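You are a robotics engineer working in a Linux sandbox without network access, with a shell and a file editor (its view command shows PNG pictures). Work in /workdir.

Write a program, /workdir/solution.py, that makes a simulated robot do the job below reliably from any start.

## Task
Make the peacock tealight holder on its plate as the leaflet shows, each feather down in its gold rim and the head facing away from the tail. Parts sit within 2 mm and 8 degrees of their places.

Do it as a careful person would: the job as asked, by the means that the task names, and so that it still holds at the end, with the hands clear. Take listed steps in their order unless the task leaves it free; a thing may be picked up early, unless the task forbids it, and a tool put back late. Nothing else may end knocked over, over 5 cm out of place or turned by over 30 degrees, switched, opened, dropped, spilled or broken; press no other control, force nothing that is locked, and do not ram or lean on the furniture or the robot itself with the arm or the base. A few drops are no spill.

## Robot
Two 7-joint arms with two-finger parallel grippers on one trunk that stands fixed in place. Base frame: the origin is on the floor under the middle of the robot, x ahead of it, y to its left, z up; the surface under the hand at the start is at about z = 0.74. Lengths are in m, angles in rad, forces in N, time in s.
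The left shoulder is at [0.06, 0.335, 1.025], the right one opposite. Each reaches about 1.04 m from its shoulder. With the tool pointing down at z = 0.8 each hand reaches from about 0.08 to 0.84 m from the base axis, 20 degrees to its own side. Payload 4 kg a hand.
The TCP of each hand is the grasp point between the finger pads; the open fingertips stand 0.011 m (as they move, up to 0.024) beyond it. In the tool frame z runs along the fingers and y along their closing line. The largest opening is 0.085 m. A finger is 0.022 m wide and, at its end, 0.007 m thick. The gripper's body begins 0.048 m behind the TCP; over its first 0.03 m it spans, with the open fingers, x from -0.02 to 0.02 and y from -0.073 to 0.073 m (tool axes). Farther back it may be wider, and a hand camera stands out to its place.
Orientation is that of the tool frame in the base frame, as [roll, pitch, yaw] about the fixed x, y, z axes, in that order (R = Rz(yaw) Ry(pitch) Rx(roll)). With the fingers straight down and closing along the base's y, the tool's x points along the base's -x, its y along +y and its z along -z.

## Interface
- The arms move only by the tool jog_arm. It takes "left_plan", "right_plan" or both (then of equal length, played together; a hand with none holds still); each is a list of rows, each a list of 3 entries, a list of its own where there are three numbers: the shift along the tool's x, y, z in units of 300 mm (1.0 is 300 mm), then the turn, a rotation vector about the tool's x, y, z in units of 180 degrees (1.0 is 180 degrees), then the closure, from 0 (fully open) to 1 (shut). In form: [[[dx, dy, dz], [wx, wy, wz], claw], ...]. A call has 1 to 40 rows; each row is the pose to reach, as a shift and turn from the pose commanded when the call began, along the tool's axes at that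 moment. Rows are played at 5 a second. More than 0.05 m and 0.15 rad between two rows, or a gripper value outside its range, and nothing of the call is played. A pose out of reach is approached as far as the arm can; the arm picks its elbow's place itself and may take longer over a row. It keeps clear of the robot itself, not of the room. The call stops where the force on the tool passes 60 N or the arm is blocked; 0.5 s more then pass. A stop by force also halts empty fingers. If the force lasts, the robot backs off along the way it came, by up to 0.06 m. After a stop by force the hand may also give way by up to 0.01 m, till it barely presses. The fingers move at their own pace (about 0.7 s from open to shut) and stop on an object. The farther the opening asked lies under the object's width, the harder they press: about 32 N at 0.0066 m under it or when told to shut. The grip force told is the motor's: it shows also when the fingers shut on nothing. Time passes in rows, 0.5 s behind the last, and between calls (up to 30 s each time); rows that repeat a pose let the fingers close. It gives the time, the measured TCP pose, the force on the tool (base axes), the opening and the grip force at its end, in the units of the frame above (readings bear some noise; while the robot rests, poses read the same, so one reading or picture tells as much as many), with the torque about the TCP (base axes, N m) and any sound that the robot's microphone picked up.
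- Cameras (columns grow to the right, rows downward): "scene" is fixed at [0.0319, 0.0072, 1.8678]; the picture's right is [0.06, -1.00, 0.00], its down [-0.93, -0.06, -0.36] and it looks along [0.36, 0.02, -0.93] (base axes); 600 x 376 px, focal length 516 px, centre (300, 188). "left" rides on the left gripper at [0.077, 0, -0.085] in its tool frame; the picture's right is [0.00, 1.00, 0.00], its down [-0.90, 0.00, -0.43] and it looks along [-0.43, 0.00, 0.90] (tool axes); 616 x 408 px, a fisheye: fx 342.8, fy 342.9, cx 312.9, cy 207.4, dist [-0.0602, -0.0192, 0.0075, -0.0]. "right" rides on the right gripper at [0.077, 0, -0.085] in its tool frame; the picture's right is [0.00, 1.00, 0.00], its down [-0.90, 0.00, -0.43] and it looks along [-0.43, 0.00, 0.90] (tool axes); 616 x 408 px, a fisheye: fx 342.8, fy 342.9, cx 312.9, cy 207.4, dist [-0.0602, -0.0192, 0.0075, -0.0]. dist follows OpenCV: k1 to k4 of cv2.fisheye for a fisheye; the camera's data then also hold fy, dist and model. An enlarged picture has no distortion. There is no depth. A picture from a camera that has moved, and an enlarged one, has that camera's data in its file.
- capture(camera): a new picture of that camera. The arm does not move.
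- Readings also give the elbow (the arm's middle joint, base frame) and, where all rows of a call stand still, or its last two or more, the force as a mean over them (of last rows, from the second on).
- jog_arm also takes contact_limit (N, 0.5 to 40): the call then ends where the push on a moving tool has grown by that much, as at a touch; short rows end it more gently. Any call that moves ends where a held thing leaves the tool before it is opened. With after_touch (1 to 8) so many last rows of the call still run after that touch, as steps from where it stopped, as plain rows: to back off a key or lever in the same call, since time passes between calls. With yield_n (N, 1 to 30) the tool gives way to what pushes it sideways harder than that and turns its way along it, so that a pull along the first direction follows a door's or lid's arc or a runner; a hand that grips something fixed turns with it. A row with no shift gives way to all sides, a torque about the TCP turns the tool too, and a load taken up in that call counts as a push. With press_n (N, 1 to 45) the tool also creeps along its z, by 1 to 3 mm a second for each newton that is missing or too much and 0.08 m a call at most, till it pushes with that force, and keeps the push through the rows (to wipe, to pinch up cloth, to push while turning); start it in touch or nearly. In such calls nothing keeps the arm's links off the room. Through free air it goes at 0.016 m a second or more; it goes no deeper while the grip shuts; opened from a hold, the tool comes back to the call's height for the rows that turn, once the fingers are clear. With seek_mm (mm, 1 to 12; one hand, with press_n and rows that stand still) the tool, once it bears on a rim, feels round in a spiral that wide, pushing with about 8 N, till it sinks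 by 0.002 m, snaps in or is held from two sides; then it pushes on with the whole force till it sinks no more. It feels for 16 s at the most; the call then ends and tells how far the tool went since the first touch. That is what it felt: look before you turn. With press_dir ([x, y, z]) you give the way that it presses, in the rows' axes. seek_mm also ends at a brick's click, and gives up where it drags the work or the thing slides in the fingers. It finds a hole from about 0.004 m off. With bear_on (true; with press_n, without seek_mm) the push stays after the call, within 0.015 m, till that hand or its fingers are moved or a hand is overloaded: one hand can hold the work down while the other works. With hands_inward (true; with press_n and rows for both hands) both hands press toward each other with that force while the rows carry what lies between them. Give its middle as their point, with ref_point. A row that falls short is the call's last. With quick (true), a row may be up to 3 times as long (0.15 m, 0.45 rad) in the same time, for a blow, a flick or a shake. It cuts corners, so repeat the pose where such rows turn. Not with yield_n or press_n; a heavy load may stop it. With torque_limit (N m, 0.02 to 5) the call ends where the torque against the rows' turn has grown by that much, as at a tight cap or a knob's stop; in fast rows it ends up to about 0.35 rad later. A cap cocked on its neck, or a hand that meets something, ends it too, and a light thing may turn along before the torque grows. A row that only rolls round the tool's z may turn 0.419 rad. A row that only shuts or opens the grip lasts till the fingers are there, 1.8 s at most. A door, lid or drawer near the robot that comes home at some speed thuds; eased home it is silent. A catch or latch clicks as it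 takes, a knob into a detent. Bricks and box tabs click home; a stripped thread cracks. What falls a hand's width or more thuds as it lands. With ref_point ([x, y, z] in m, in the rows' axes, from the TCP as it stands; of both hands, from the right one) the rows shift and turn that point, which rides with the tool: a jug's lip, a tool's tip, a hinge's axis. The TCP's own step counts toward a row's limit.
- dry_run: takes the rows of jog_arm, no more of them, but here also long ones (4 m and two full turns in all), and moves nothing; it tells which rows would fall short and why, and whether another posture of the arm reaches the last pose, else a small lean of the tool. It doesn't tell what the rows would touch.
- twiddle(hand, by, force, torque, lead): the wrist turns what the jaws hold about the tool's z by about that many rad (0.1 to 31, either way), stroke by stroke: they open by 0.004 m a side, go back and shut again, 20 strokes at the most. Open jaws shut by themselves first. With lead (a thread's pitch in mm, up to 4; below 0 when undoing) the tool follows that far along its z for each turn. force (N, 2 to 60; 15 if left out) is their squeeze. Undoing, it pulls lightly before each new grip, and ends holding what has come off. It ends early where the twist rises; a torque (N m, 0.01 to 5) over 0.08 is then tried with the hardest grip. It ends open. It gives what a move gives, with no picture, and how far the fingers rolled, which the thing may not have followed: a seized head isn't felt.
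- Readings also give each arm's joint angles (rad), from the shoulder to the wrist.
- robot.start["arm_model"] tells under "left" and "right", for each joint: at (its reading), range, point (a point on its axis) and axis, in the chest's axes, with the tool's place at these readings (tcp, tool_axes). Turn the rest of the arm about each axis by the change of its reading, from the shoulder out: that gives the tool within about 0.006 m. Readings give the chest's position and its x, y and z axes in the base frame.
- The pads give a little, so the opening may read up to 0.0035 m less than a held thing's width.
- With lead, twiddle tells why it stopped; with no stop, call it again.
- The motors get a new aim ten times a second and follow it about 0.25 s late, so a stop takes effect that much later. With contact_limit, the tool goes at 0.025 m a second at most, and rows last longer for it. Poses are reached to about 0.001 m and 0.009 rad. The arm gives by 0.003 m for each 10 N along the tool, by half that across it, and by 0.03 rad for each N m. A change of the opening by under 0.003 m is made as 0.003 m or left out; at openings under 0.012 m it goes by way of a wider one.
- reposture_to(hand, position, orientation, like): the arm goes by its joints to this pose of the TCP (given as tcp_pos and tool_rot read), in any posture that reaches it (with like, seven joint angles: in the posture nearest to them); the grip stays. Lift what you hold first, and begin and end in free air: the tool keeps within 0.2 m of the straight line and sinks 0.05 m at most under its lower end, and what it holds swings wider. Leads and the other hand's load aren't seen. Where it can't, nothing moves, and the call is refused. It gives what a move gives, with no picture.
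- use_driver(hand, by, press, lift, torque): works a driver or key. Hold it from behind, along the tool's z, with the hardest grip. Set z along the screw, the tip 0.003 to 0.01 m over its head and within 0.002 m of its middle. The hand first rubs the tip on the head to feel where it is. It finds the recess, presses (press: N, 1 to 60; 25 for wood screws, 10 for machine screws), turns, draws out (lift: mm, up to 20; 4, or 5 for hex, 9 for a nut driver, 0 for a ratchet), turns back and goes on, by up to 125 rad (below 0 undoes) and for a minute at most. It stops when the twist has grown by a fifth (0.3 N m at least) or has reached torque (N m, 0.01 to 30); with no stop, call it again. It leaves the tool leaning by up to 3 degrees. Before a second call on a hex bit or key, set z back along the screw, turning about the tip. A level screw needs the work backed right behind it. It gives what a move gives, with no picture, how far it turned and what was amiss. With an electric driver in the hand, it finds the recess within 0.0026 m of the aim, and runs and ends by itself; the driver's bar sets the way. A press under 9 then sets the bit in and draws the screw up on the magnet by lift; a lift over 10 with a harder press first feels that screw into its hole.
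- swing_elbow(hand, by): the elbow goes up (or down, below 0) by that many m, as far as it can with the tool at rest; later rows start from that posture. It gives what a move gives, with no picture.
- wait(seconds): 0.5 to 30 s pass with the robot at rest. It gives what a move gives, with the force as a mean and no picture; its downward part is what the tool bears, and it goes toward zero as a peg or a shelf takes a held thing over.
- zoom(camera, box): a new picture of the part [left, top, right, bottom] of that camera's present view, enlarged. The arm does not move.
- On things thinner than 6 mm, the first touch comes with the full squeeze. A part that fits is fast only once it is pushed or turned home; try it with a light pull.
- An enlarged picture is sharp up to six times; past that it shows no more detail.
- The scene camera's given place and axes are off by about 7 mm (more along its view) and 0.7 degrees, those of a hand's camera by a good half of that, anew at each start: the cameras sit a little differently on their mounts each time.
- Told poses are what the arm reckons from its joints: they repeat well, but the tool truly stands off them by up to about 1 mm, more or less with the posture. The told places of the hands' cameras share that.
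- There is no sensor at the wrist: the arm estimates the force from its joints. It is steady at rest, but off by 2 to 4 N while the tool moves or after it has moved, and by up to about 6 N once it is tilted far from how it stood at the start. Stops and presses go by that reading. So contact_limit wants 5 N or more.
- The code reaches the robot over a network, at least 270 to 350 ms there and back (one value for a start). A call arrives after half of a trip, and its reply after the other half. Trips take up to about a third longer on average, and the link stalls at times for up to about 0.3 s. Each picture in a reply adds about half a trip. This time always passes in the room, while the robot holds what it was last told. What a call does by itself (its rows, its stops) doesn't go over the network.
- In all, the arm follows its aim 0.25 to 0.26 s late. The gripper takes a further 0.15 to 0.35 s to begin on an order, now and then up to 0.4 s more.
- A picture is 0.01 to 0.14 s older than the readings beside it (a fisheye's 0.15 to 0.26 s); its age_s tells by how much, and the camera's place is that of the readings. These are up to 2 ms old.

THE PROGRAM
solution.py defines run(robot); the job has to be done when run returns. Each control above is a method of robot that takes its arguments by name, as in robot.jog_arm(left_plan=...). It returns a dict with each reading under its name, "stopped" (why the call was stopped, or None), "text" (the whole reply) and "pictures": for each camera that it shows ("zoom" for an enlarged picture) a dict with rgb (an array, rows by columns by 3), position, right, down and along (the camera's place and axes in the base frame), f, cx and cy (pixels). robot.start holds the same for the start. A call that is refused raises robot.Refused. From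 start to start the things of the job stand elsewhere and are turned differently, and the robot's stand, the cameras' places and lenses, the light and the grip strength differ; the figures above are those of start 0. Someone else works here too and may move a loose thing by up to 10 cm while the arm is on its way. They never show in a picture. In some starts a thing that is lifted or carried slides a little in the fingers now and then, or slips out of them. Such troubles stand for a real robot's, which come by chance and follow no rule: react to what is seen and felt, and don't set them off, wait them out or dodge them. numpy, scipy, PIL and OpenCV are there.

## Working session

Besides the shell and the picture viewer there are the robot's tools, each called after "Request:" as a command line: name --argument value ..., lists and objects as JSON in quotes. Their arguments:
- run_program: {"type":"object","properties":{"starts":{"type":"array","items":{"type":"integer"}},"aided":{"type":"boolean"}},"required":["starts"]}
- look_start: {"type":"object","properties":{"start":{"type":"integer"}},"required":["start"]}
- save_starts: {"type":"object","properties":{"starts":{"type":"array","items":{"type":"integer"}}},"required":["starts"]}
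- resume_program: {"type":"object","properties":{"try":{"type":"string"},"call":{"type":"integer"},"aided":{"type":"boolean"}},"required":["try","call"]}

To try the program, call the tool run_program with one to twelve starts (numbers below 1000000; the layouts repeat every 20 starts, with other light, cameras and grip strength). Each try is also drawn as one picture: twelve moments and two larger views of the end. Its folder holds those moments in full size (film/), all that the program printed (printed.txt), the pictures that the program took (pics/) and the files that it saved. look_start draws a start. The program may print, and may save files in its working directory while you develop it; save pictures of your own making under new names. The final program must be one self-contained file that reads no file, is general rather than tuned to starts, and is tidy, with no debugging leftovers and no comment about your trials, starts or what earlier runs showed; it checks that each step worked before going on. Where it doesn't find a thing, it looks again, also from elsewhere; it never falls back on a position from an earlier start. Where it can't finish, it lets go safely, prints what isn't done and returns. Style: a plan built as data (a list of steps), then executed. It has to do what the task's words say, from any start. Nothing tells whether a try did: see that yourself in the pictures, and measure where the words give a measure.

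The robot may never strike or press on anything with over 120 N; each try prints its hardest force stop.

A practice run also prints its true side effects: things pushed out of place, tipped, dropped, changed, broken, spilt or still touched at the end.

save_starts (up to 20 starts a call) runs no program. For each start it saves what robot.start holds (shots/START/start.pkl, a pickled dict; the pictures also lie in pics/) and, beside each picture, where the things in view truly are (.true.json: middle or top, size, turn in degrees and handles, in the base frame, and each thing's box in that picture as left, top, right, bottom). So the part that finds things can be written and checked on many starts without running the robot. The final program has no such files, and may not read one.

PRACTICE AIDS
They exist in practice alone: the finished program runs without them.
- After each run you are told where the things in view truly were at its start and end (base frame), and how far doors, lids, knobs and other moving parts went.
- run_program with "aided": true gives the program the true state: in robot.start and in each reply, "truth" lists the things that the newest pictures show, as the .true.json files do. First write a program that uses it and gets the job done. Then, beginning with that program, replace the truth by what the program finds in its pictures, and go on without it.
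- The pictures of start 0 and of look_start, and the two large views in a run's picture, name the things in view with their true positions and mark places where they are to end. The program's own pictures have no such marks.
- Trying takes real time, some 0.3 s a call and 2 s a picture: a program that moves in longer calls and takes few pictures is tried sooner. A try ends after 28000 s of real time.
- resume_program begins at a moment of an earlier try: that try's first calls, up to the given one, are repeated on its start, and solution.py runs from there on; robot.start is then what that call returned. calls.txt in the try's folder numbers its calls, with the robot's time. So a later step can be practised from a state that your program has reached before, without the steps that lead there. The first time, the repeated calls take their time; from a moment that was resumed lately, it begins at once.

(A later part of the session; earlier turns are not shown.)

```bash
cd /workdir && cat src/40_arm.py src/50_world.py src/55_route.py
```

```text
# ---------------------------------------------------------------- the arms

class Chain:
    """Kinematics of one arm, from the model in robot.start."""

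    def __init__(self, start, side):
        model = start["arm_model"][side]
        chest = pose(np.array(start["chest axes"]).T, start["chest position"])
        self.zero = np.array(model["at"])
        self.limits = np.array(model["range"])
        self.points = moved(chest, model["point"])
        self.axes = unit(np.array(model["axis"]) @ chest[:3, :3].T)
        self.tool = chest @ pose(Rotation.from_matrix(np.array(model["tool_axes"]).T).as_matrix(), model["tcp"])
        self.shoulder = self.points[1]

    def forward(self, joints):
        """The tool's pose and the Jacobian."""
        T, points, axes = np.eye(4), np.empty((7, 3)), np.empty((7, 3))
        for i, (point, axis) in enumerate(zip(self.points, self.axes)):
            points[i], axes[i] = T[:3, :3] @ point + T[:3, 3], T[:3, :3] @ axis
            rotation = spin(axis * (joints[i] - self.zero[i]))
            T = T @ pose(rotation, point - rotation @ point)
        T = T @ self.tool
        return T, np.vstack([np.cross(axes, T[:3, 3] - points).T, axes.T])

    def converge(self, joints, goal):
        joints = joints.copy()
        for _ in range(30):
            T, jacobian = self.forward(joints)
            error = np.r_[goal[:3, 3] - T[:3, 3], cv2.Rodrigues(goal[:3, :3] @ T[:3, :3].T)[0].ravel()]
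            if span(error) < 1e-4:
                return (joints + np.pi) % (2 * np.pi) - np.pi
            jacobian[:, 2] = 0
            step = jacobian.T @ np.linalg.solve(jacobian @ jacobian.T + 1e-4 * np.eye(6), error)
            joints += step * min(1.0, 0.5 / np.abs(step).max())
        return None

    def allows(self, joints):
        """Whether a posture keeps off the joints' limits."""
        return bool(((joints > self.limits[:, 0] + 0.05) & (joints < self.limits[:, 1] - 0.05)).all() and joints[3] > 0.25)

    def solve(self, goal):
        """An elbow-up posture for the pose, away from joint limits and singularities, or None."""
        wrist = moved(goal, [0, 0, -0.31]) - self.shoulder
        if not 0.30 < span(wrist) < 0.725:
            return None
        for swivel in (0.0, 0.35, -0.35, 0.7, -0.7):
            joints = np.array([0.0, 0.6, swivel, 1.5, 0.0, 1.1, 0.0])
            T = self.forward(joints)[0]
            bearing = heading(wrist) - heading(T[:3, 3] - self.shoulder)
            joints[0] = ((bearing + np.pi) % (2 * np.pi) - np.pi) * np.sign(self.axes[0, 2])
            T, jacobian = self.forward(joints)
            joints[6] = heading(T[:3, :3].T @ goal[:3, 0]) * np.sign(jacobian[3:, 6] @ T[:3, 2])
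            joints = self.converge(joints, goal)
            if joints is None:
                continue
            slack = np.minimum(joints - self.limits[:, 0], self.limits[:, 1] - joints)
            if slack.min() > 0.12 and slack[6] > 0.2 and joints[3] > 0.35 and joints[5] > 0.3 and abs(joints[4]) < 2.0:
                return joints
        return None


class Arm:
    """One arm with its gripper and hand camera."""

    def __init__(self, robot, side):
        self.robot, self.side = robot, side
        self.chain = Chain(robot.start, side)
        self.lens = Lens()
        self.closure = 0.0
        self.load = None
        self.bias = np.zeros(3)     # from where the tool reads to where its camera's place puts it
        self.read(robot.start)
        self.aim = self.tcp

    def read(self, reply):
        told = {name[len(self.side) + 1:]: value for name, value in reply.items() if name.startswith(self.side + "_")}
        self.tcp = pose(Rotation.from_euler("xyz", told["tool_rot"]).as_matrix(), told["tcp_pos"] + self.bias)
        self.joints = np.array(told["joint angles"])
        self.opening = told["gripper_width"]
        self.force, self.squeeze = np.array(told["wrist_force"]), told["gripper_force"]
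        self.stopped = reply["stopped"]

    def arrive(self, reply, goal):
        """Takes in a move's reply; says whether the move ran to its end."""
        self.read(reply)
        done = not self.stopped and span(self.tcp[:3, 3] - goal[:3, 3]) < 6 * MM
        self.aim = goal if done else self.tcp
        return done

    def hop(self, goal, joints, splits=2):
        """Goes by the joints to the pose, in the posture given; a refused move is tried in halves."""
        try:
            reply = self.robot.reposture_to(
                hand=self.side, position=(goal[:3, 3] - self.bias).tolist(), like=joints.tolist(),
                orientation=Rotation.from_matrix(goal[:3, :3]).as_euler("xyz").tolist())
        except self.robot.Refused as refusal:
            if not splits:
                raise Trouble(f"the {self.side} arm cannot go there: {refusal}") from None
            middle = (self.joints + joints) / 2
            return self.hop(self.chain.forward(middle)[0], middle, splits - 1) and self.hop(goal, joints, splits - 1)
        return self.arrive(reply, goal)

    def glide(self, goal, pace=0.03, rest=0, **options):
        """Goes in a straight line to the pose, in rows no longer than pace."""
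        way = untwist(inv(self.aim) @ goal)
        count = int(np.clip(np.ceil(max(span(way[:3]) / pace, span(way[3:]) / 0.1)), 1, 40 - rest))
        shares = np.r_[np.arange(1, count + 1) / count, np.ones(rest)]
        rows = [[(way[:3] * s / 0.3).tolist(), (way[3:] * s / np.pi).tolist(), self.closure] for s in shares]
        try:
            reply = self.robot.jog_arm(**{self.side + "_plan": rows}, **options)
        except self.robot.Refused as refusal:
            raise Trouble(f"the {self.side} arm cannot go there: {refusal}") from None
        return self.arrive(reply, goal)

    def set_opening(self, opening, rest=1):
        closure = float(np.clip(1 - opening / FULL_OPENING, 0, 1))
        if closure != self.closure:
            self.closure = closure
            self.glide(self.aim, rest=rest)

    @property
    def gripping(self):
        """Whether the fingers, which are never told to shut fully, press on something."""
        return self.squeeze > 1.0

    def extent(self):
        """Points on the hand and on what it holds, in the tool frame."""
        load = [moved(self.load.pose, self.load.kind.body)] if self.load else []
        return np.vstack([hand_points(self.opening), finger_points(self.opening, 0)] + load)

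    def look(self, point=None, radius=0.0):
        """A picture of the ball of that radius round the point, or a wide one."""
        box, distance = WIDE_BOX, 0.45
        if point is not None:
            q = moved(inv(self.aim @ CAMERA @ self.lens.mount), point)
            off = np.arctan2(span(q[:2]), q[2])
            middle = np.array([313, 207]) + 343 * off * (1 - 0.06 * off ** 2 - 0.02 * off ** 4) * unit(q[:2])
            middle = np.clip(middle, 20, (596, 388))
            half = max(343 * np.arctan2(radius, span(q)), 35)
            box, distance = np.clip(np.r_[middle - half, middle + half], 0, (616, 408, 616, 408)), q[2]
        reply = self.robot.zoom(camera=self.side, box=[int(v) for v in box])
        view = View(reply["pictures"]["zoom"], self.lens, self.opening, distance)
        error = view.tool[:3, 3] - self.tcp[:3, 3]
        self.bias, self.aim, self.tcp = self.bias + error, shift(*error) @ self.aim, shift(*error) @ self.tcp
        return view


# ---------------------------------------------------------------- what is on the table

MAT_HALF = np.array([0.150, 0.350])
LEAFLET_HALF, LEAFLET_LENGTH, LEAFLET_LEAN = 0.21, 0.305, 30 * DEG
LEAFLET = Solid(moved(turn("y", LEAFLET_LEAN), lattice((0,), (-LEAFLET_HALF, LEAFLET_HALF), (0.004, LEAFLET_LENGTH))))
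FELT = Solid(lattice(*[(3 * MM - half, half - 3 * MM) for half in MAT_HALF], (0,)))
AREA = (np.array([0.0, -1.0]), np.array([1.15, 0.9]))
WORK_AREA = lattice((0.33, 0.56), (-0.32, 0.22), (0,))
WALL_BEYOND_MAT = 0.28


@dataclass(eq=False)
class Thing:
    """A loose thing; its pose is known once it has been looked at closely."""
    kind: Kind
    place: np.ndarray
    pose: np.ndarray = None
    distance: float = 0.0       # from how near it has been seen
    sightings: int = 1
    support: float = 0.8        # how well its pose fitted the pictures
    failures: int = 0


def rectangle(x0, x1, y0, y1):
    return lattice((x0, x1), (y0, y1), (0,))


def match(overhead, evidence, patches, yaws):
    """The level pose at which weighted patches best match the evidence, and the score out of 1."""
    half = int(max(np.linalg.norm(points[:, :2], axis=1).max() for points, _ in patches) / overhead.cell) + 1
    padded = np.pad(evidence * overhead.seen, half).astype(np.float32)
    best = (-1.0, None)
    for yaw in yaws:
        template = np.zeros((2 * half + 1,) * 2, np.float32)
        for points, weight in patches:
            corners = moved(turn("z", yaw), points)[:, :2] / overhead.cell + half
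            cv2.fillConvexPoly(template, cv2.convexHull(np.round(corners * 16).astype(np.int32)), weight, shift=4)
        _, score, _, at = cv2.minMaxLoc(cv2.matchTemplate(padded, template / np.abs(template).sum(), cv2.TM_CCORR))
        if score > best[0]:
            best = (score, pose(None, overhead.place(at)) @ turn("z", yaw))
    return best[1], best[0]


def recognise(view, colour, contour, level):
    """The loose thing that a patch of colour may be, or None."""
    hull = cv2.convexHull(contour)
    middle, sides, _ = cv2.minAreaRect((view.on_level(hull[:, 0], level)[:, :2] / MM).astype(np.float32))
    short, long = np.sort(sides) + view.cell / MM
    inside = cv2.fillConvexPoly(np.zeros(view.raw.shape[:2], np.uint8), hull, 1) > 0
    own = inside & (view.map(colour) > 0.5)
    filled, light = own.sum() / inside.sum(), np.percentile(view.tone[2][own], 30)
    if colour == "gold":
        kind = None if long < 36 or long > 90 or short < 18 else CUP if filled > 0.6 else GOLD_BANGLE
    elif colour == "white":
        kind = TEALIGHT if 28 < long < 50 and short > 18 and filled > 0.7 else None
    elif colour == "purple":
        kind = PURPLE_BANGLE if long > 35 else None
    elif colour == "wood":
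        kind = STAND if 18 < long < 38 and short > 14 else None
    elif colour == "blue" and (long > 48 or light < -1.5):
        kind = HEAD if 18 < long < 130 else None
    else:
        kind = {"green": GREEN, "teal": TEAL, "blue": BLUE}[colour] if 12 < long < 80 and short > 7 else None
    place = np.r_[np.array(middle) * MM, level]
    return kind and Thing(kind, place, distance=span(place - view.eye))


class Relief:
    """The height of whatever stands on each spot of the table."""
    CELL = 1 * MM

    def __init__(self, table, bodies):
        heights = np.full(np.round((AREA[1] - AREA[0]) / self.CELL).astype(int)[::-1], table, np.float32)
        for body in sorted(bodies, key=lambda body: body[:, 2].max()):
            corners = np.round((body[:, :2] - AREA[0]) / self.CELL * 16).astype(np.int32)
            cv2.fillConvexPoly(heights, cv2.convexHull(corners), float(body[:, 2].max()), shift=4)
        self.layers = {0: heights}

    def gap(self, points, margin):
        """How far the lowest of the points (last but one axis) stays above the things within a margin of it."""
        cells = round(margin / self.CELL)
        if cells not in self.layers:
            self.layers[cells] = cv2.dilate(self.layers[0], np.ones((2 * cells + 1,) * 2))
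        return (points[..., 2] - sample(self.layers[cells], (points[..., :2] - AREA[0]) / self.CELL)).min(-1)


class World:
    """What the cameras have found so far."""

    def __init__(self):
        self.table = 0.74
        self.plate = self.mat = self.leaflet = None
        self.things = []
        self.seated = {}        # slot -> pose in the plate's frame

    @property
    def felt(self):
        return self.table + MAT_THICKNESS

    def on_plate(self, point):
        outline = cv2.convexHull(PLATE_OUTLINE[:, :2].astype(np.float32))
        return cv2.pointPolygonTest(outline, moved(inv(self.plate), point)[:2].tolist(), False) > 0

    def forget(self, thing):
        self.things = [other for other in self.things if other is not thing]

    def add(self, thing):
        """Notes an examined thing in place of the earlier sightings of it."""
        body = cv2.convexHull(self.body_of(thing)[:, :2].astype(np.float32))
        self.things = [other for other in self.things if other.kind.colour != thing.kind.colour
                       or cv2.pointPolygonTest(body, other.place[:2].tolist(), True) < -8 * MM] + [thing]

    def ground(self, point):
        """The height of the table, mat or plate under a point."""
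        if self.on_plate(point):
            return self.plate[2, 3]
        return self.felt if (np.abs(moved(inv(self.mat), point)[:2]) < MAT_HALF + 5 * MM).all() else self.table

    def body_of(self, thing):
        if thing.pose is not None:
            return moved(thing.pose, thing.kind.body)
        return thing.place * (1, 1, 0) + circle(thing.kind.radius, self.ground(thing.place) + np.ptp(thing.kind.body[:, 2]) + 2 * MM)

    def seated_bodies(self, but=None):
        return [moved(self.plate @ T, slot.kind.body) for slot, T in self.seated.items() if slot is not but]

    def leaflet_body(self):
        foot = rectangle(-0.004, 0.19, -LEAFLET_HALF - 0.004, LEAFLET_HALF + 0.004)
        top = LEAFLET.points[LEAFLET.points[:, 2] > 0.1] * (1, 1.03, 1.03)
        return moved(self.leaflet, np.vstack([foot, top]))

    def relief(self, without=None):
        """The obstacles, leaving out one loose thing; before the survey, anything may be as tall as the leaflet."""
        if self.plate is None:
            return Relief(self.table + LEAFLET_LENGTH * np.cos(LEAFLET_LEAN), [])
        bodies = [moved(self.mat, rectangle(*(np.outer(MAT_HALF + 1 * MM, (-1, 1)).ravel()))), moved(self.plate, PLATE_OUTLINE)]
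        bodies += [moved(self.plate, body) for body in PLATE_FITTINGS] + self.seated_bodies()
        bodies += [self.body_of(thing) for thing in self.things if without is None or not (
            thing is without or thing.pose is None and span((thing.place - without.place)[:2]) < 0.7 * without.kind.radius)]
        bodies += [moved(self.mat, rectangle(-1, 1, -1.5, -MAT_HALF[1] - WALL_BEYOND_MAT) + UP)]
        if self.leaflet is not None:
            side = LEAFLET_HALF + 3 * MM
            for rise in np.arange(0.01, LEAFLET_LENGTH * np.cos(LEAFLET_LEAN) + 0.02, 0.01):
                strip = rectangle((rise - 0.01) * np.tan(LEAFLET_LEAN) - 6 * MM, 0.2, -side, side)
                bodies.append(moved(self.leaflet, strip + UP * rise))
        return Relief(self.table, bodies)

    def blind(self, view):
        """The pixels in which the table cannot be seen."""
        if self.leaflet is None:
            return view.gripper()
        return view.gripper() | view.cover([self.leaflet_body()], 2)

    def fixtures(self, view, colour, but=None):
        """The pixels where that colour belongs to the plate or to what is already seated on it."""
        bodies = [moved(self.plate @ T, slot.kind.body) for slot, T in self.seated.items()
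                  if slot is not but and (slot.kind.colour == colour or colour in ("gold", "white"))]
        if colour in ("gold", "white"):
            bodies += [moved(self.plate, body) for body in PLATE_FITTINGS]
        if colour == "wood":
            felt = view.cover([moved(self.mat, FELT.points * (0.97, 0.985, 1))])
            return ~felt | view.cover([moved(self.plate, PLATE_OUTLINE * 1.05)])
        return view.cover(bodies, 2.0 * MM / view.cell + 1)

    def find_plate(self, views):
        """Finds the plate roughly, by its red outline; says whether it did."""
        overhead = Overhead(views, self.blind, *AREA, self.felt + PLATE_THICKNESS, 4 * MM)
        evidence = overhead.map("red") - np.maximum(overhead.map("felt"), overhead.map("wood"))
        plate, score = match(overhead, evidence, [(PLATE_OUTLINE * 1.2, -1.0), (PLATE_OUTLINE, 1.0)], np.arange(0, 360, 4) * DEG)
        if score > 0.35:
            self.plate = plate
        return score > 0.35

    def find_furniture(self, views):
        """Finds the mat and the leaflet."""
        overhead = Overhead(views, View.gripper, *AREA, self.felt, 3 * MM)
        wood, (x, y) = overhead.map("wood"), MAT_HALF
        patches = [(rectangle(-x - 0.03, x + 0.03, -y - 0.03, y + 0.03), -1.0), (rectangle(-x, x, -y, y), 1.0),
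                   (rectangle(0.03 - x, x - 0.03, 0.03 - y, y - 0.03), 0.1)]
        mat, score = match(overhead, 1 - 2 * wood, patches, np.arange(-45, 46, 1.5) * DEG)
        if score < 0.4:
            raise Trouble("the mat was not found")
        self.mat = align(FELT, "felt", views, mat, 8 * MM, SLIDING, View.gripper).pose

        on_mat = (np.abs(moved(inv(self.mat), overhead.points)[..., :2]) < MAT_HALF + 3 * MM).all(-1)
        near = np.linalg.norm(overhead.points - self.mat[:3, 3], axis=2) < 0.5
        evidence = ((1 - wood) * ramp(overhead.tone[2], -0.3, 0.4) - wood) * (near & ~on_mat)
        y = LEAFLET_HALF
        patches = [(rectangle(-0.025, 0.05, -y - 0.06, y + 0.06), -1.0), (rectangle(0, 0.05, -y, y), 1.0)]
        leaflet, score = match(overhead, evidence, patches, heading(self.mat[:3, 0]) + np.arange(-45, 46, 1.5) * DEG)
        if score < 0.45:
            raise Trouble("the leaflet was not found")
        self.leaflet = align(LEAFLET, "paper", views, raised(leaflet, -MAT_THICKNESS), 20 * MM, SLIDING, View.gripper).pose

    def sightings(self, view, colour, but=None):
        """The things of a colour that a view shows whole, each with its contour."""
        blind, found = self.blind(view), []
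        edge = cv2.dilate(blind.astype(np.uint8), disc(2)) > 0
        for contour in view.blobs(colour, ~blind & ~self.fixtures(view, colour, but)):
            if not view.contains(contour).all() or sample(edge, contour).mean() > 0.15:
                continue
            rough = view.on_level(contour.mean(0), self.felt)
            if (np.abs(moved(inv(self.mat), rough)[:2]) < MAT_HALF + 0.24).all():
                thing = recognise(view, colour, contour, self.ground(rough) + 7 * MM)
                found += [(thing, contour)] if thing else []
        return found

    def same(self, view, old, new, contour):
        """Whether a new sighting is of a thing that is already known."""
        slack = 0.015 * new.distance + 3 * MM
        if old.pose is None:
            return span((new.place - old.place)[:2]) < 0.6 * max(old.kind.radius, new.kind.radius) + slack
        outline = cv2.convexHull(view.project(self.body_of(old)).astype(np.float32))
        return cv2.pointPolygonTest(outline, contour.mean(0).tolist(), True) > -slack * view.f / new.distance

    def notice(self, view):
        """Brings the list of loose things up to date with a view."""
        blind = cv2.dilate(self.blind(view).astype(np.uint8), disc(0.02 / view.cell)) > 0
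        missed = []
        for thing in self.things:
            rim = view.project(thing.place + circle(thing.kind.radius + 0.015, n=8))
            if span(thing.place - view.eye) < 0.32 and view.contains(rim).all() and not sample(blind, rim).any():
                missed.append(thing)
        for colour in ("green", "teal", "blue", "purple", "gold", "white", "wood"):
            for new, contour in self.sightings(view, colour):
                twins = [old for old in self.things if old.kind.colour == colour and self.same(view, old, new, contour)]
                if not twins:
                    self.things.append(new)
                    continue
                old = min(twins, key=lambda old: span(new.place - old.place))
                old.sightings += 1
                missed = [thing for thing in missed if thing is not old]
                if old.pose is None and new.distance < old.distance:
                    old.kind, old.place, old.distance = new.kind, new.place, new.distance
        self.things = [thing for thing in self.things if thing not in missed]


# ---------------------------------------------------------------- ways through the air

NEAR, WIDE, FAR = 1 * MM, 7 * MM, 18 * MM       # margins for the fingers, the rest of the hand, and travel
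HEADROOM = 15 * MM


def legs(chain, start, goal, depth=0):
    """Splits a move by the joints till it keeps near the straight line; gives its stops and the poses passed."""
    count = int(np.abs(goal - start).max() / 0.04) + 5
    passed = np.array([chain.forward(joints)[0] for joints in np.linspace(start, goal, count)])
    ends = passed[[0, -1], :3, 3]
    strays = np.linalg.norm(passed[:, :3, 3] - np.linspace(*ends, count), axis=1).max() > 0.14
    if not strays and passed[:, 2, 3].min() > ends[:, 2].min() - 0.015:
        return [goal], passed
    middle = chain.converge((start + goal) / 2, pose(passed[count // 2, :3, :3], ends.mean(0)))
    if depth > 2 or middle is None or not chain.allows(middle):
        return None
    halves = [legs(chain, start, middle, depth + 1), legs(chain, middle, goal, depth + 1)]
    return None if None in halves else (halves[0][0] + halves[1][0], np.concatenate([halves[0][1], halves[1][1]]))


def swept(poses, points):
    return np.einsum("nij,pj->npi", poses[:, :3, :3], points) + poses[:, None, :3, 3]


def exits(arm, T, joints, relief):
    """Poses in free air that lie a straight glide from T, each with its distance and posture."""
    points, found = arm.extent(), []
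    home = unit((arm.chain.shoulder - T[:3, 3]) * (1, 1, 0))
    least = min(relief.gap(moved(T, points), WIDE), 5 * MM) - 1 * MM
    for distance in (0.0, 0.02, 0.045, 0.08, 0.13, 0.2, 0.29):
        for way in (UP, unit(UP + home), unit(UP - home), unit(0.3 * UP + home)):
            glide = np.array([pose(None, way * part) @ T for part in np.linspace(0, distance, int(distance / 0.01) + 1)])
            if relief.gap(moved(glide[-1], points), FAR) < HEADROOM or relief.gap(swept(glide, points), WIDE).min() < least:
                continue
            posture = arm.chain.converge(joints, glide[-1]) if distance else joints
            if not distance or posture is not None and arm.chain.allows(posture) and np.abs(posture - joints).max() < 1.3:
                found.append((distance, glide[-1], posture))
                break
    return found


def route(arm, goal, relief):
    """The lowest clear way to a pose: a list of poses, each with its posture, or with None for a glide."""
    posture = arm.chain.solve(goal)
    if posture is None:
        raise Trouble(f"a pose is out of the {arm.side} arm's reach")
    pairs = product(exits(arm, arm.aim, arm.joints, relief), exits(arm, goal, posture, relief))
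    for (rise, start, first), (fall, end, last) in sorted(pairs, key=lambda pair: pair[0][0] + pair[1][0]):
        way = legs(arm.chain, first, last)
        if way and relief.gap(swept(way[1], arm.extent()), FAR).min() > HEADROOM - 5 * MM:
            hops = [(arm.chain.forward(joints)[0], joints) for joints in way[0][:-1]] + [(end, last)]
            return [(start, None)] * (rise > 0) + hops + [(goal, None)] * (fall > 0)
    raise Trouble(f"no clear way was found for the {arm.side} arm")


def swings(step):
    """Turns about the vertical, the smallest first."""
    return np.array(sorted(range(step - 180, 181, step), key=abs)) * DEG


def handiest(arm, options):
    """Of lists of poses, the first in reach without a long turn of the wrist, else the first in reach, else None."""
    fallback = None
    for poses in options:
        posture = arm.chain.solve(poses[0])
        if posture is not None and all(arm.chain.solve(T) is not None for T in poses[1:]):
            if abs(posture[6] - arm.joints[6]) < 2.2:
                return poses
            fallback = fallback or poses
    return fallback


def viewpoint(point, side, tilt, slant, distance):
    """The tool's pose from which its camera sees the point, slanting off the tool's axis toward its x and y."""
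    rotation = (tool_down((0, 0, 0), side) @ turn("y", tilt))[:3, :3]
    return pose(rotation, point + rotation @ (distance * unit(np.r_[slant, -1.0]) - CAMERA[:3, 3]))


def viewpoints(arm, point, slants, distance, relief, side=None, tilts=(0.0, 0.3, -0.3, 0.6, -0.6)):
    """One clear pose for each slant, with the camera as near as may be to a side (or to where it is); else None."""
    points, wanted = arm.extent(), heading(arm.aim[:3, 0]) if side is None else side
    for tilt in tilts:
        options = ([viewpoint(point, wanted + swing, tilt, slant, distance) for slant in slants] for swing in swings(30))
        options = (poses for poses in options if all(relief.gap(moved(T, points), FAR) > HEADROOM for T in poses))
        poses = handiest(arm, options) if side is None else next(filter(None, (handiest(arm, [o]) for o in options)), None)
        if poses:
            return poses
    return None
```

```bash
cd /workdir && cat src/60_grasp.py src/65_examine.py src/70_plan.py src/90_run.py
```

```text
# ---------------------------------------------------------------- grasps

LAYING_LEANS = np.array([50, 43, 35, 20, 0]) * DEG      # how far the tool may lean to lay a part down
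DRAG_OPENING = 3 * MM


@dataclass
class Grasp:
    hold: Hold
    tool: np.ndarray        # the tool's pose in the part's frame
    settled: np.ndarray     # the same once the fingers have squared the part up
    gap: float              # between each open pad and the part
    cost: float


@dataclass
class Load:
    """What a hand holds."""
    kind: Kind
    grasp: Grasp
    pose: np.ndarray        # in the tool frame, as last seen
    taken: np.ndarray = None    # the same, as the fingers closed

    def clearance(self, relief, tool):
        return clearance(relief, tool, self.grasp.hold.width, self.kind.gaps[-1])


def clearance(relief, tool, width, gap):
    """How far the hand, with the fingers anywhere between open and closed, stays clear of things."""
    return min(relief.gap(moved(tool, finger_points(width, gap)), NEAR),
               relief.gap(moved(tool, hand_points(width + 2 * gap)), WIDE) - 2 * MM)


def standoff(kind, grasp):
    """How far the tool draws back from a grasp to be clear of the part."""
    return fingertip(grasp.hold.width) - moved(inv(grasp.tool), kind.body)[:, 2].min() + 18 * MM


def laid(held, limit):
    """The tool's turn that has its part as nearly upright as a lean within the limit allows."""
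    back = unit(np.cross(held[:3, 2], -UP)) * max(lean(held) - limit, 0)
    return pose(spin(back) @ held[:3, :3])


def pinches(kind, hold, frame):
    """Where the tool, turned as the frame, may stand to bear on the hold without snagging; with each place's cost."""
    tips = lattice(np.arange(-6, 7, 3), (0,), np.arange(-8, 12.1, 1)) * MM
    line, body = (moved(inv(frame), points) - tips[:, None] for points in (hold.line, kind.body))
    bearing = ((np.abs(line[..., 0]) < PAD_HALF_WIDTH - 2 * MM) & (line[..., 2] < -0.4 * MM)).sum(1)
    x, y, z = np.abs(body[..., 0]), np.abs(body[..., 1]) - hold.width / 2, body[..., 2]
    snags = (x < 13 * MM) & (z < 0) & (1.5 * MM < y) & (y < 25 * MM)
    snags |= (x < 22 * MM) & ((z < -36 * MM) & (y > -4 * MM) | (z < -43 * MM - fingertip(hold.width)))
    costs = hold.cost + np.abs(tips[:, 0]) / (4 * MM) + 1.5 * np.maximum(6 - bearing, 0) - 0.3 * np.minimum(bearing, 9)
    usable = (bearing >= 4) & ~snags.any(1)
    return tips[usable] - (0, 0, fingertip(hold.width)), costs[usable]


def tightness(gaps, least, ample):
    """What it costs to pass things so closely."""
    return np.where(gaps > least, 2 * np.maximum(ample - gaps, 0) / MM, np.inf)


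def grasps(thing, seat, relief):
    """The grasps on a thing where it lies, cheapest first: those that can seat it, and those that can move it."""
    kind, seating, moving = thing.kind, [], []
    for hold, side, pitch in product(kind.holds, (1, -1), swings(10)):
        y = side * hold.axis
        z = spin(y * pitch) @ unit(hold.line[0] - hold.line[-1])
        frame = pose(np.c_[np.cross(y, z), y, z], hold.line.mean(0))
        if lean(thing.pose @ frame) > 66 * DEG:
            continue
        places, costs = pinches(kind, hold, frame)
        if not len(places):
            continue
        costs = costs + lean(thing.pose @ frame) / (30 * DEG)
        fingers = finger_points(hold.width, kind.gaps[-1]) + places[:, None]
        up = laid(frame, LAYING_LEANS[0])[2, :3]
        fall = (moved(inv(frame), kind.body) @ up).min() - (fingers @ up).min(1)
        uses = [(moving, lean(frame) / (30 * DEG) + max(lean(frame) - 45 * DEG, 0) / (2 * DEG) + tightness(-fall, -np.inf, 1 * MM))]
        if lean(frame) < 52 * DEG:
            gaps = relief.gap(moved(seat @ frame, fingers), NEAR)
            uses.append((seating, lean(frame) / (8 * DEG) + tightness(gaps, 0.9 * MM, 1.5 * MM)))
        for (narrowing, gap), roll in product(enumerate(kind.gaps), np.array([0, 12, -12]) * DEG):
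            rolled = frame @ turn("x", roll)
            gaps = relief.gap(moved(thing.pose @ rolled, finger_points(hold.width, gap) + places[:, None]), NEAR)
            picking = costs + 3 * narrowing + abs(roll) / (4 * DEG) + tightness(gaps, 0.8 * MM, 2.5 * MM)
            for found, extra in uses:
                best = (picking + extra).argmin()
                if np.isfinite(picking[best] + extra[best]):
                    place = shift(*places[best])
                    found.append(Grasp(hold, rolled @ place, frame @ place, gap, picking[best] + extra[best]))
    return [sorted(found, key=lambda grasp: grasp.cost) for found in (seating, moving)]


def can_pick(arm, thing, grasp, relief):
    tool, back = thing.pose @ grasp.tool, standoff(thing.kind, grasp)
    return (all(clearance(relief, backed(tool, part), grasp.hold.width, grasp.gap) > 0.5 * MM for part in np.linspace(0, back, 5))
            and all(arm.chain.solve(T) is not None for T in (tool, backed(tool, back), raised(tool, 0.03))))


def dragging_poses(arm, thing, relief):
    """The tool's poses on top of a hemmed-in part, before and after drawing it into the open; None if there are none."""
    body = moved(thing.pose, thing.kind.body)
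    top = np.r_[thing.place[:2], body[:, 2].max() + fingertip(DRAG_OPENING)]

    def room(way):
        free = all(relief.gap(body + way * share, 0) > -2.5 * MM for share in (0.25, 0.5, 0.75, 1))
        return free * sum(relief.gap(body + way, margin) > -2.5 * MM for margin in np.arange(2, 26, 2) * MM)

    for way in sorted(filter(room, circle(0.025, n=16)), key=room, reverse=True):
        tools = (tool_down(top + way * share, heading(arm.aim[:3, 0]) + swing) for share in (0, 0.15, 0.3) for swing in swings(15))
        options = ([tool, shift(*way) @ tool, raised(tool, 0.02)] for tool in tools)
        poses = handiest(arm, (poses for poses in options if all(clearance(relief, T, DRAG_OPENING, 0) > 2.5 * MM for T in poses)))
        if poses:
            return poses[:2]
    return None


def nudging_poses(arm, thing, plate, relief):
    """The tool's poses over the high side of a bangle that has caught on the post, and after pressing that side down."""
    top = moved(thing.pose, thing.kind.body)[:, 2].max() + 1 * MM
    high = unit(-thing.pose[:3, 2] * (1, 1, 0))
    ends = (np.r_[thing.place[:2], top] + 27 * MM * high, plate[:3, 3] + UP * (POST_TOP + 1.5 * MM) + 30 * MM * high)
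    options = ([tool_down(end + UP * fingertip(DRAG_OPENING), heading(high) + swing) for end in ends] for swing in swings(45))
    return handiest(arm, (poses for poses in options if all(clearance(relief, T, DRAG_OPENING, 0) > 0 for T in poses)))


def seating_pose(arm, load, seat, relief, least=0.5 * MM):
    """A clear pose of the tool that has its load in the seat, or None; round parts may be turned any way."""
    turns = [0.0]
    if load.kind.form == "round":
        turns = heading(arm.aim[:3, 0]) - heading((seat @ inv(load.pose))[:3, 0]) + swings(15)
    tools = (seat @ turn("z", angle) @ inv(load.pose) for angle in turns)
    poses = handiest(arm, ([tool, raised(tool, 0.06)] for tool in tools if load.clearance(relief, tool) > least))
    return poses[0] if poses else None


def free_spots(world, kind, near):
    """Spots on the felt with room for a part and the hand, the best first."""
    relief, inset = world.relief(), MAT_HALF - kind.radius - 12 * MM
    spots = moved(world.mat, lattice(*[np.arange(-half, half, 0.01) for half in inset], (0,)))
    room = sum((relief.gap(spots[:, None], kind.radius + margin) > -1 * MM) for margin in np.array([2, 8, 14, 20, 30, 40]) * MM)
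    edge = (inset - np.abs(moved(inv(world.mat), spots)[:, :2])).min(1)
    costs = np.linalg.norm(spots - near, axis=1) - 0.07 * room - 3 * np.minimum(edge, 0.04)
    chosen = []
    for spot in spots[room > 0][np.argsort(costs[room > 0])]:
        if all(span(spot - other) > 0.05 for other in chosen):
            chosen.append(spot)
    return chosen


def drawn_aside(tool):
    """The tool moved level toward where it leans, from under a part that it has let go."""
    return pose(None, unit(-tool[:3, 2] * (1, 1, 0)) * 0.022) @ tool


def laying_pose(arm, spots, relief):
    """A clear pose of the tool that has its load on one of the spots, as nearly upright as can be; or None."""
    load, held = arm.load, inv(arm.load.pose)
    fingers = finger_points(load.grasp.hold.width, load.kind.gaps[-1])
    for limit, spot in product(np.unique(np.minimum(LAYING_LEANS, lean(held)))[::-1], spots):
        leaning = laid(held, limit)
        part = moved(leaning @ load.pose, load.kind.body)
        lowest = min(part[:, 2].min(), moved(leaning, fingers)[:, 2].min() - 0.7 * MM)
        leaning = shift(*-part.mean(0)[:2], -lowest) @ leaning
        tools = (shift(*spot) @ turn("z", angle) @ leaning
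                 for angle in heading(arm.aim[:3, 0]) - heading(leaning[:3, 0]) + swings(30))
        options = ([tool, drawn_aside(tool), raised(tool, 0.04)] for tool in tools)
        poses = handiest(arm, (poses for poses in options if all(load.clearance(relief, T) > 0.5 * MM for T in poses)))
        if poses:
            return poses[0]
    return None


# ---------------------------------------------------------------- parts seen from close by

CONVINCING = 0.45       # the support from which a fit counts as found


def turned_over(kind, T):
    return T @ shift(z=2 * kind.middle[2]) @ turn("x", np.pi)


def hidden_by(world, kind, T, but=None):
    """Gives the mask, for any view, of the fingers and of the things on the plate that are tall enough to hide the part."""
    heights = moved(T, kind.body)[:, 2]
    level = heights.min() + 4 * MM if kind.is_ring else heights.max() - 4 * MM
    bodies = [moved(world.plate, POST)] + world.seated_bodies(but)
    return lambda view: view.gripper() | view.cover([body for body in bodies if body[:, 2].max() > level])


def fit_part(world, kind, views, start, reach, but=None, **options):
    """Aligns what can be seen of a part's outline."""
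    model, colour = kind.outline
    if kind.form == "feather" and world.on_plate(start[:3, 3]):
        model = Sunk(model, world.plate[2, 3] + RIM_TOP + 1.5 * MM)
    return align(model, colour, views, start, reach, blind=hidden_by(world, kind, start, but), **options)


def fit_seated(world, slot, views, seat):
    """The best fit of a slot's part in its seat, or stuck anywhere on the way down to it."""
    kind, heights = slot.kind, np.arange(0, slot.entry - slot.seat[2, 3] + 2 * MM, 4 * MM)
    level = fit_part(world, kind, views, seat, 3 * MM, slot, give=SLIDING)
    free = best_of(fit_part(world, kind, views, raised(seat, height), 4 * MM, slot) for height in heights)
    if kind.face and max(level.support, free.support) > CONVINCING:
        return best_of(align(kind.face, "any", views, fit.pose, 1 * MM, blind=hidden_by(world, kind, seat, slot))
                       for fit in (level, free))
    return level if free.support < level.support + 0.15 else free


def identify(world, views, thing):
    """The part of the thing's colour that both views show near its place, or None."""
    colour, patches = thing.kind.colour, []
    for view in views:
        contours = view.blobs(colour, ~world.blind(view) & ~world.fixtures(view, colour))
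        contours = [c for c in contours if cv2.contourArea(cv2.convexHull(c)) * view.cell ** 2 > 120 * MM ** 2]
        aim = view.project(thing.place).tolist()
        patches.append(sorted(contours, key=lambda c: -cv2.pointPolygonTest(cv2.convexHull(c), aim, True))[:2])
    for contours in product(*patches):
        fits = [(kind, fit_part(world, kind, views, T, 3 * MM)) for kind in PARTS if kind.colour == colour
                for misfit, T in poses_within(kind, views, contours)[:4] if misfit < 1.6 * MM]
        fits = [(kind, fit) for kind, fit in fits if fit.support > CONVINCING and rests(world, kind, fit.pose)]
        if fits:
            kind, fit = max(fits, key=lambda pair: pair[1].support)
            return Thing(kind, moved(fit.pose, kind.middle), fit.pose, support=fit.support)
    return None


def rests(world, kind, T):
    """Whether a pose has the part at a height where it could lie."""
    return -6 * MM < moved(T, kind.body)[:, 2].min() - world.table < 0.08


def face_up(thing, views):
    """The pose with the feather's gem on its z side, or None if no view shows a face."""
    kind, votes = thing.kind, []
    for view, (sign, T) in product(views, ((1, thing.pose), (-1, turned_over(kind, thing.pose)))):
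        gem = moved(T, circle(1.5 * MM, 2 * kind.middle[2], n=12))
        facing = unit(view.eye - gem.mean(0)) @ T[:3, 2]
        if facing > 0.3:
            votes.append(sign * facing * (0.6 - sample(view.map(kind.colour), view.project(gem)).mean()))
    if abs(sum(votes)) < 0.1:
        return None
    return thing.pose if sum(votes) > 0 else turned_over(kind, thing.pose)


def levelled(world, kind, T):
    """The pose set exactly on the ground if it is nearly so."""
    ground = world.ground(T[:3, 3])
    if angle_between(T[:3, 2], UP) < 4 * DEG and abs(T[2, 3] - ground) < 2 * MM:
        middle = moved(T, kind.middle)
        return pose(upright(T)[:3, :3], (*middle[:2], ground + kind.middle[2])) @ shift(*-kind.middle)
    return T


def measure_load(load, view, sunk_to=0.0, search=False):
    """Fits a held part, in the tool frame, near where it was taken; its height and tilt there count as known."""
    kind = load.kind
    squeeze = np.diag([1, min(view.opening / load.grasp.hold.width, 1), 1, 1])
    model = Sunk(Squeezed(kind.shape, inv(load.taken) @ squeeze @ load.taken), sunk_to)
    starts = [view.tool @ load.taken]
    z = starts[0][:3, 2]
    x = unit(np.cross(view.tool[:3, 1], z))
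    give = (0.003, 0.001, 1e-5, 1e-4, 1e-4, {"feather": 0.2, "head": 0.02, "round": 1e-4}[kind.form])

    def fit(colour, start, reach):
        return align(model, colour, [view], start, reach, give, View.gripper, axes=np.c_[x, np.cross(z, x), z])

    if search:
        starts.append(fit(kind.colour if kind.form == "round" else "shade", starts[0], 3 * MM).pose)
    best = best_of(fit("any", start, 1.2 * MM) for start in starts)
    return Fit(inv(view.tool) @ best.pose, best.support)


# ---------------------------------------------------------------- the plan

@dataclass(frozen=True, eq=False)
class Slot:
    """One step of the leaflet: a part and its place, in the plate's frame."""
    kind: Kind
    where: str
    seat: np.ndarray
    entry: float                # the height of the edge that the part has to pass
    drop: float = 0.0           # how far above its seat the fingers have to let it go
    holder: "Slot" = None       # the part that it stands in

    def __str__(self):
        return f"{self.kind.name} {self.where}"

    def holds(self, T):
        """Whether a part at this pose, in the plate's frame, sits in its place."""
        off = inv(self.seat) @ T
        askew = 0.0 if self.kind.form == "round" else abs(heading(off[:3, 0]))
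        middle = moved(off, self.kind.middle) - self.kind.middle
        return (span(middle[:2]) < 1.8 * MM and -2.5 * MM < middle[2] < 1.8 * MM
                and angle_between(off[:3, 2], UP) < 5.5 * DEG and askew < 6 * DEG)


CUP_SLOT = Slot(CUP, "in the post", shift(z=POST_FLOOR), POST_TOP)
PLAN = [
    *[Slot(GREEN, f"in inner rim {n + 1}", INNER_RIMS[n], RIM_TOP) for n in range(5)],
    *[Slot(TEAL, f"in outer rim {n + 1}", OUTER_RIMS[n], RIM_TOP) for n in (0, 2, 4, 6)],
    *[Slot(BLUE, f"in outer rim {n + 1}", OUTER_RIMS[n], RIM_TOP) for n in (1, 3, 5)],
    *[Slot(kind, f"number {n + 1} on the post", shift(z=10 * n * MM), POST_TOP, POST_TOP + (1.5 - 10 * n) * MM)
      for n, kind in enumerate((PURPLE_BANGLE, GOLD_BANGLE, PURPLE_BANGLE))],
    CUP_SLOT,
    Slot(TEALIGHT, "in the cup", shift(z=POST_FLOOR + CUP_FLOOR), POST_FLOOR + CUP_HEIGHT, holder=CUP_SLOT),
    Slot(HEAD, "in its socket", SOCKET, SOCKET_TOP),
]


def persist(action, what):
    """Tries an action a few times; says whether it went through."""
    for _ in range(3):
        try:
            action()
            return True
        except Trouble as trouble:
            print(f"{what}: {trouble}")
    return False


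def execute(builder, plan):
    """Works on the first step that is not done, until a last look finds all of them done."""
    seated, attempts = builder.world.seated, dict.fromkeys(plan, 0)
    while len(seated) < len(plan):
        slot = next(slot for slot in plan if slot not in seated)
        attempts[slot] += 1
        if attempts[slot] > ATTEMPTS:
            return
        try:
            builder.attempt(slot)
        except Trouble as trouble:
            print(f"{slot}: {trouble}")
            builder.free_hands(slot)
        if len(seated) == len(plan):
            persist(builder.review, "the last look")


def run(robot):
    builder = Builder(robot)
    if persist(builder.get_ready, "the survey"):
        execute(builder, PLAN)
    for arm in builder.by_turn():
        persist(lambda: builder.park(arm), "parking")
    undone = [str(slot) for slot in PLAN if slot not in builder.world.seated]
    print("Not done: " + "; ".join(undone) if undone else "The peacock tealight holder is finished.")
```

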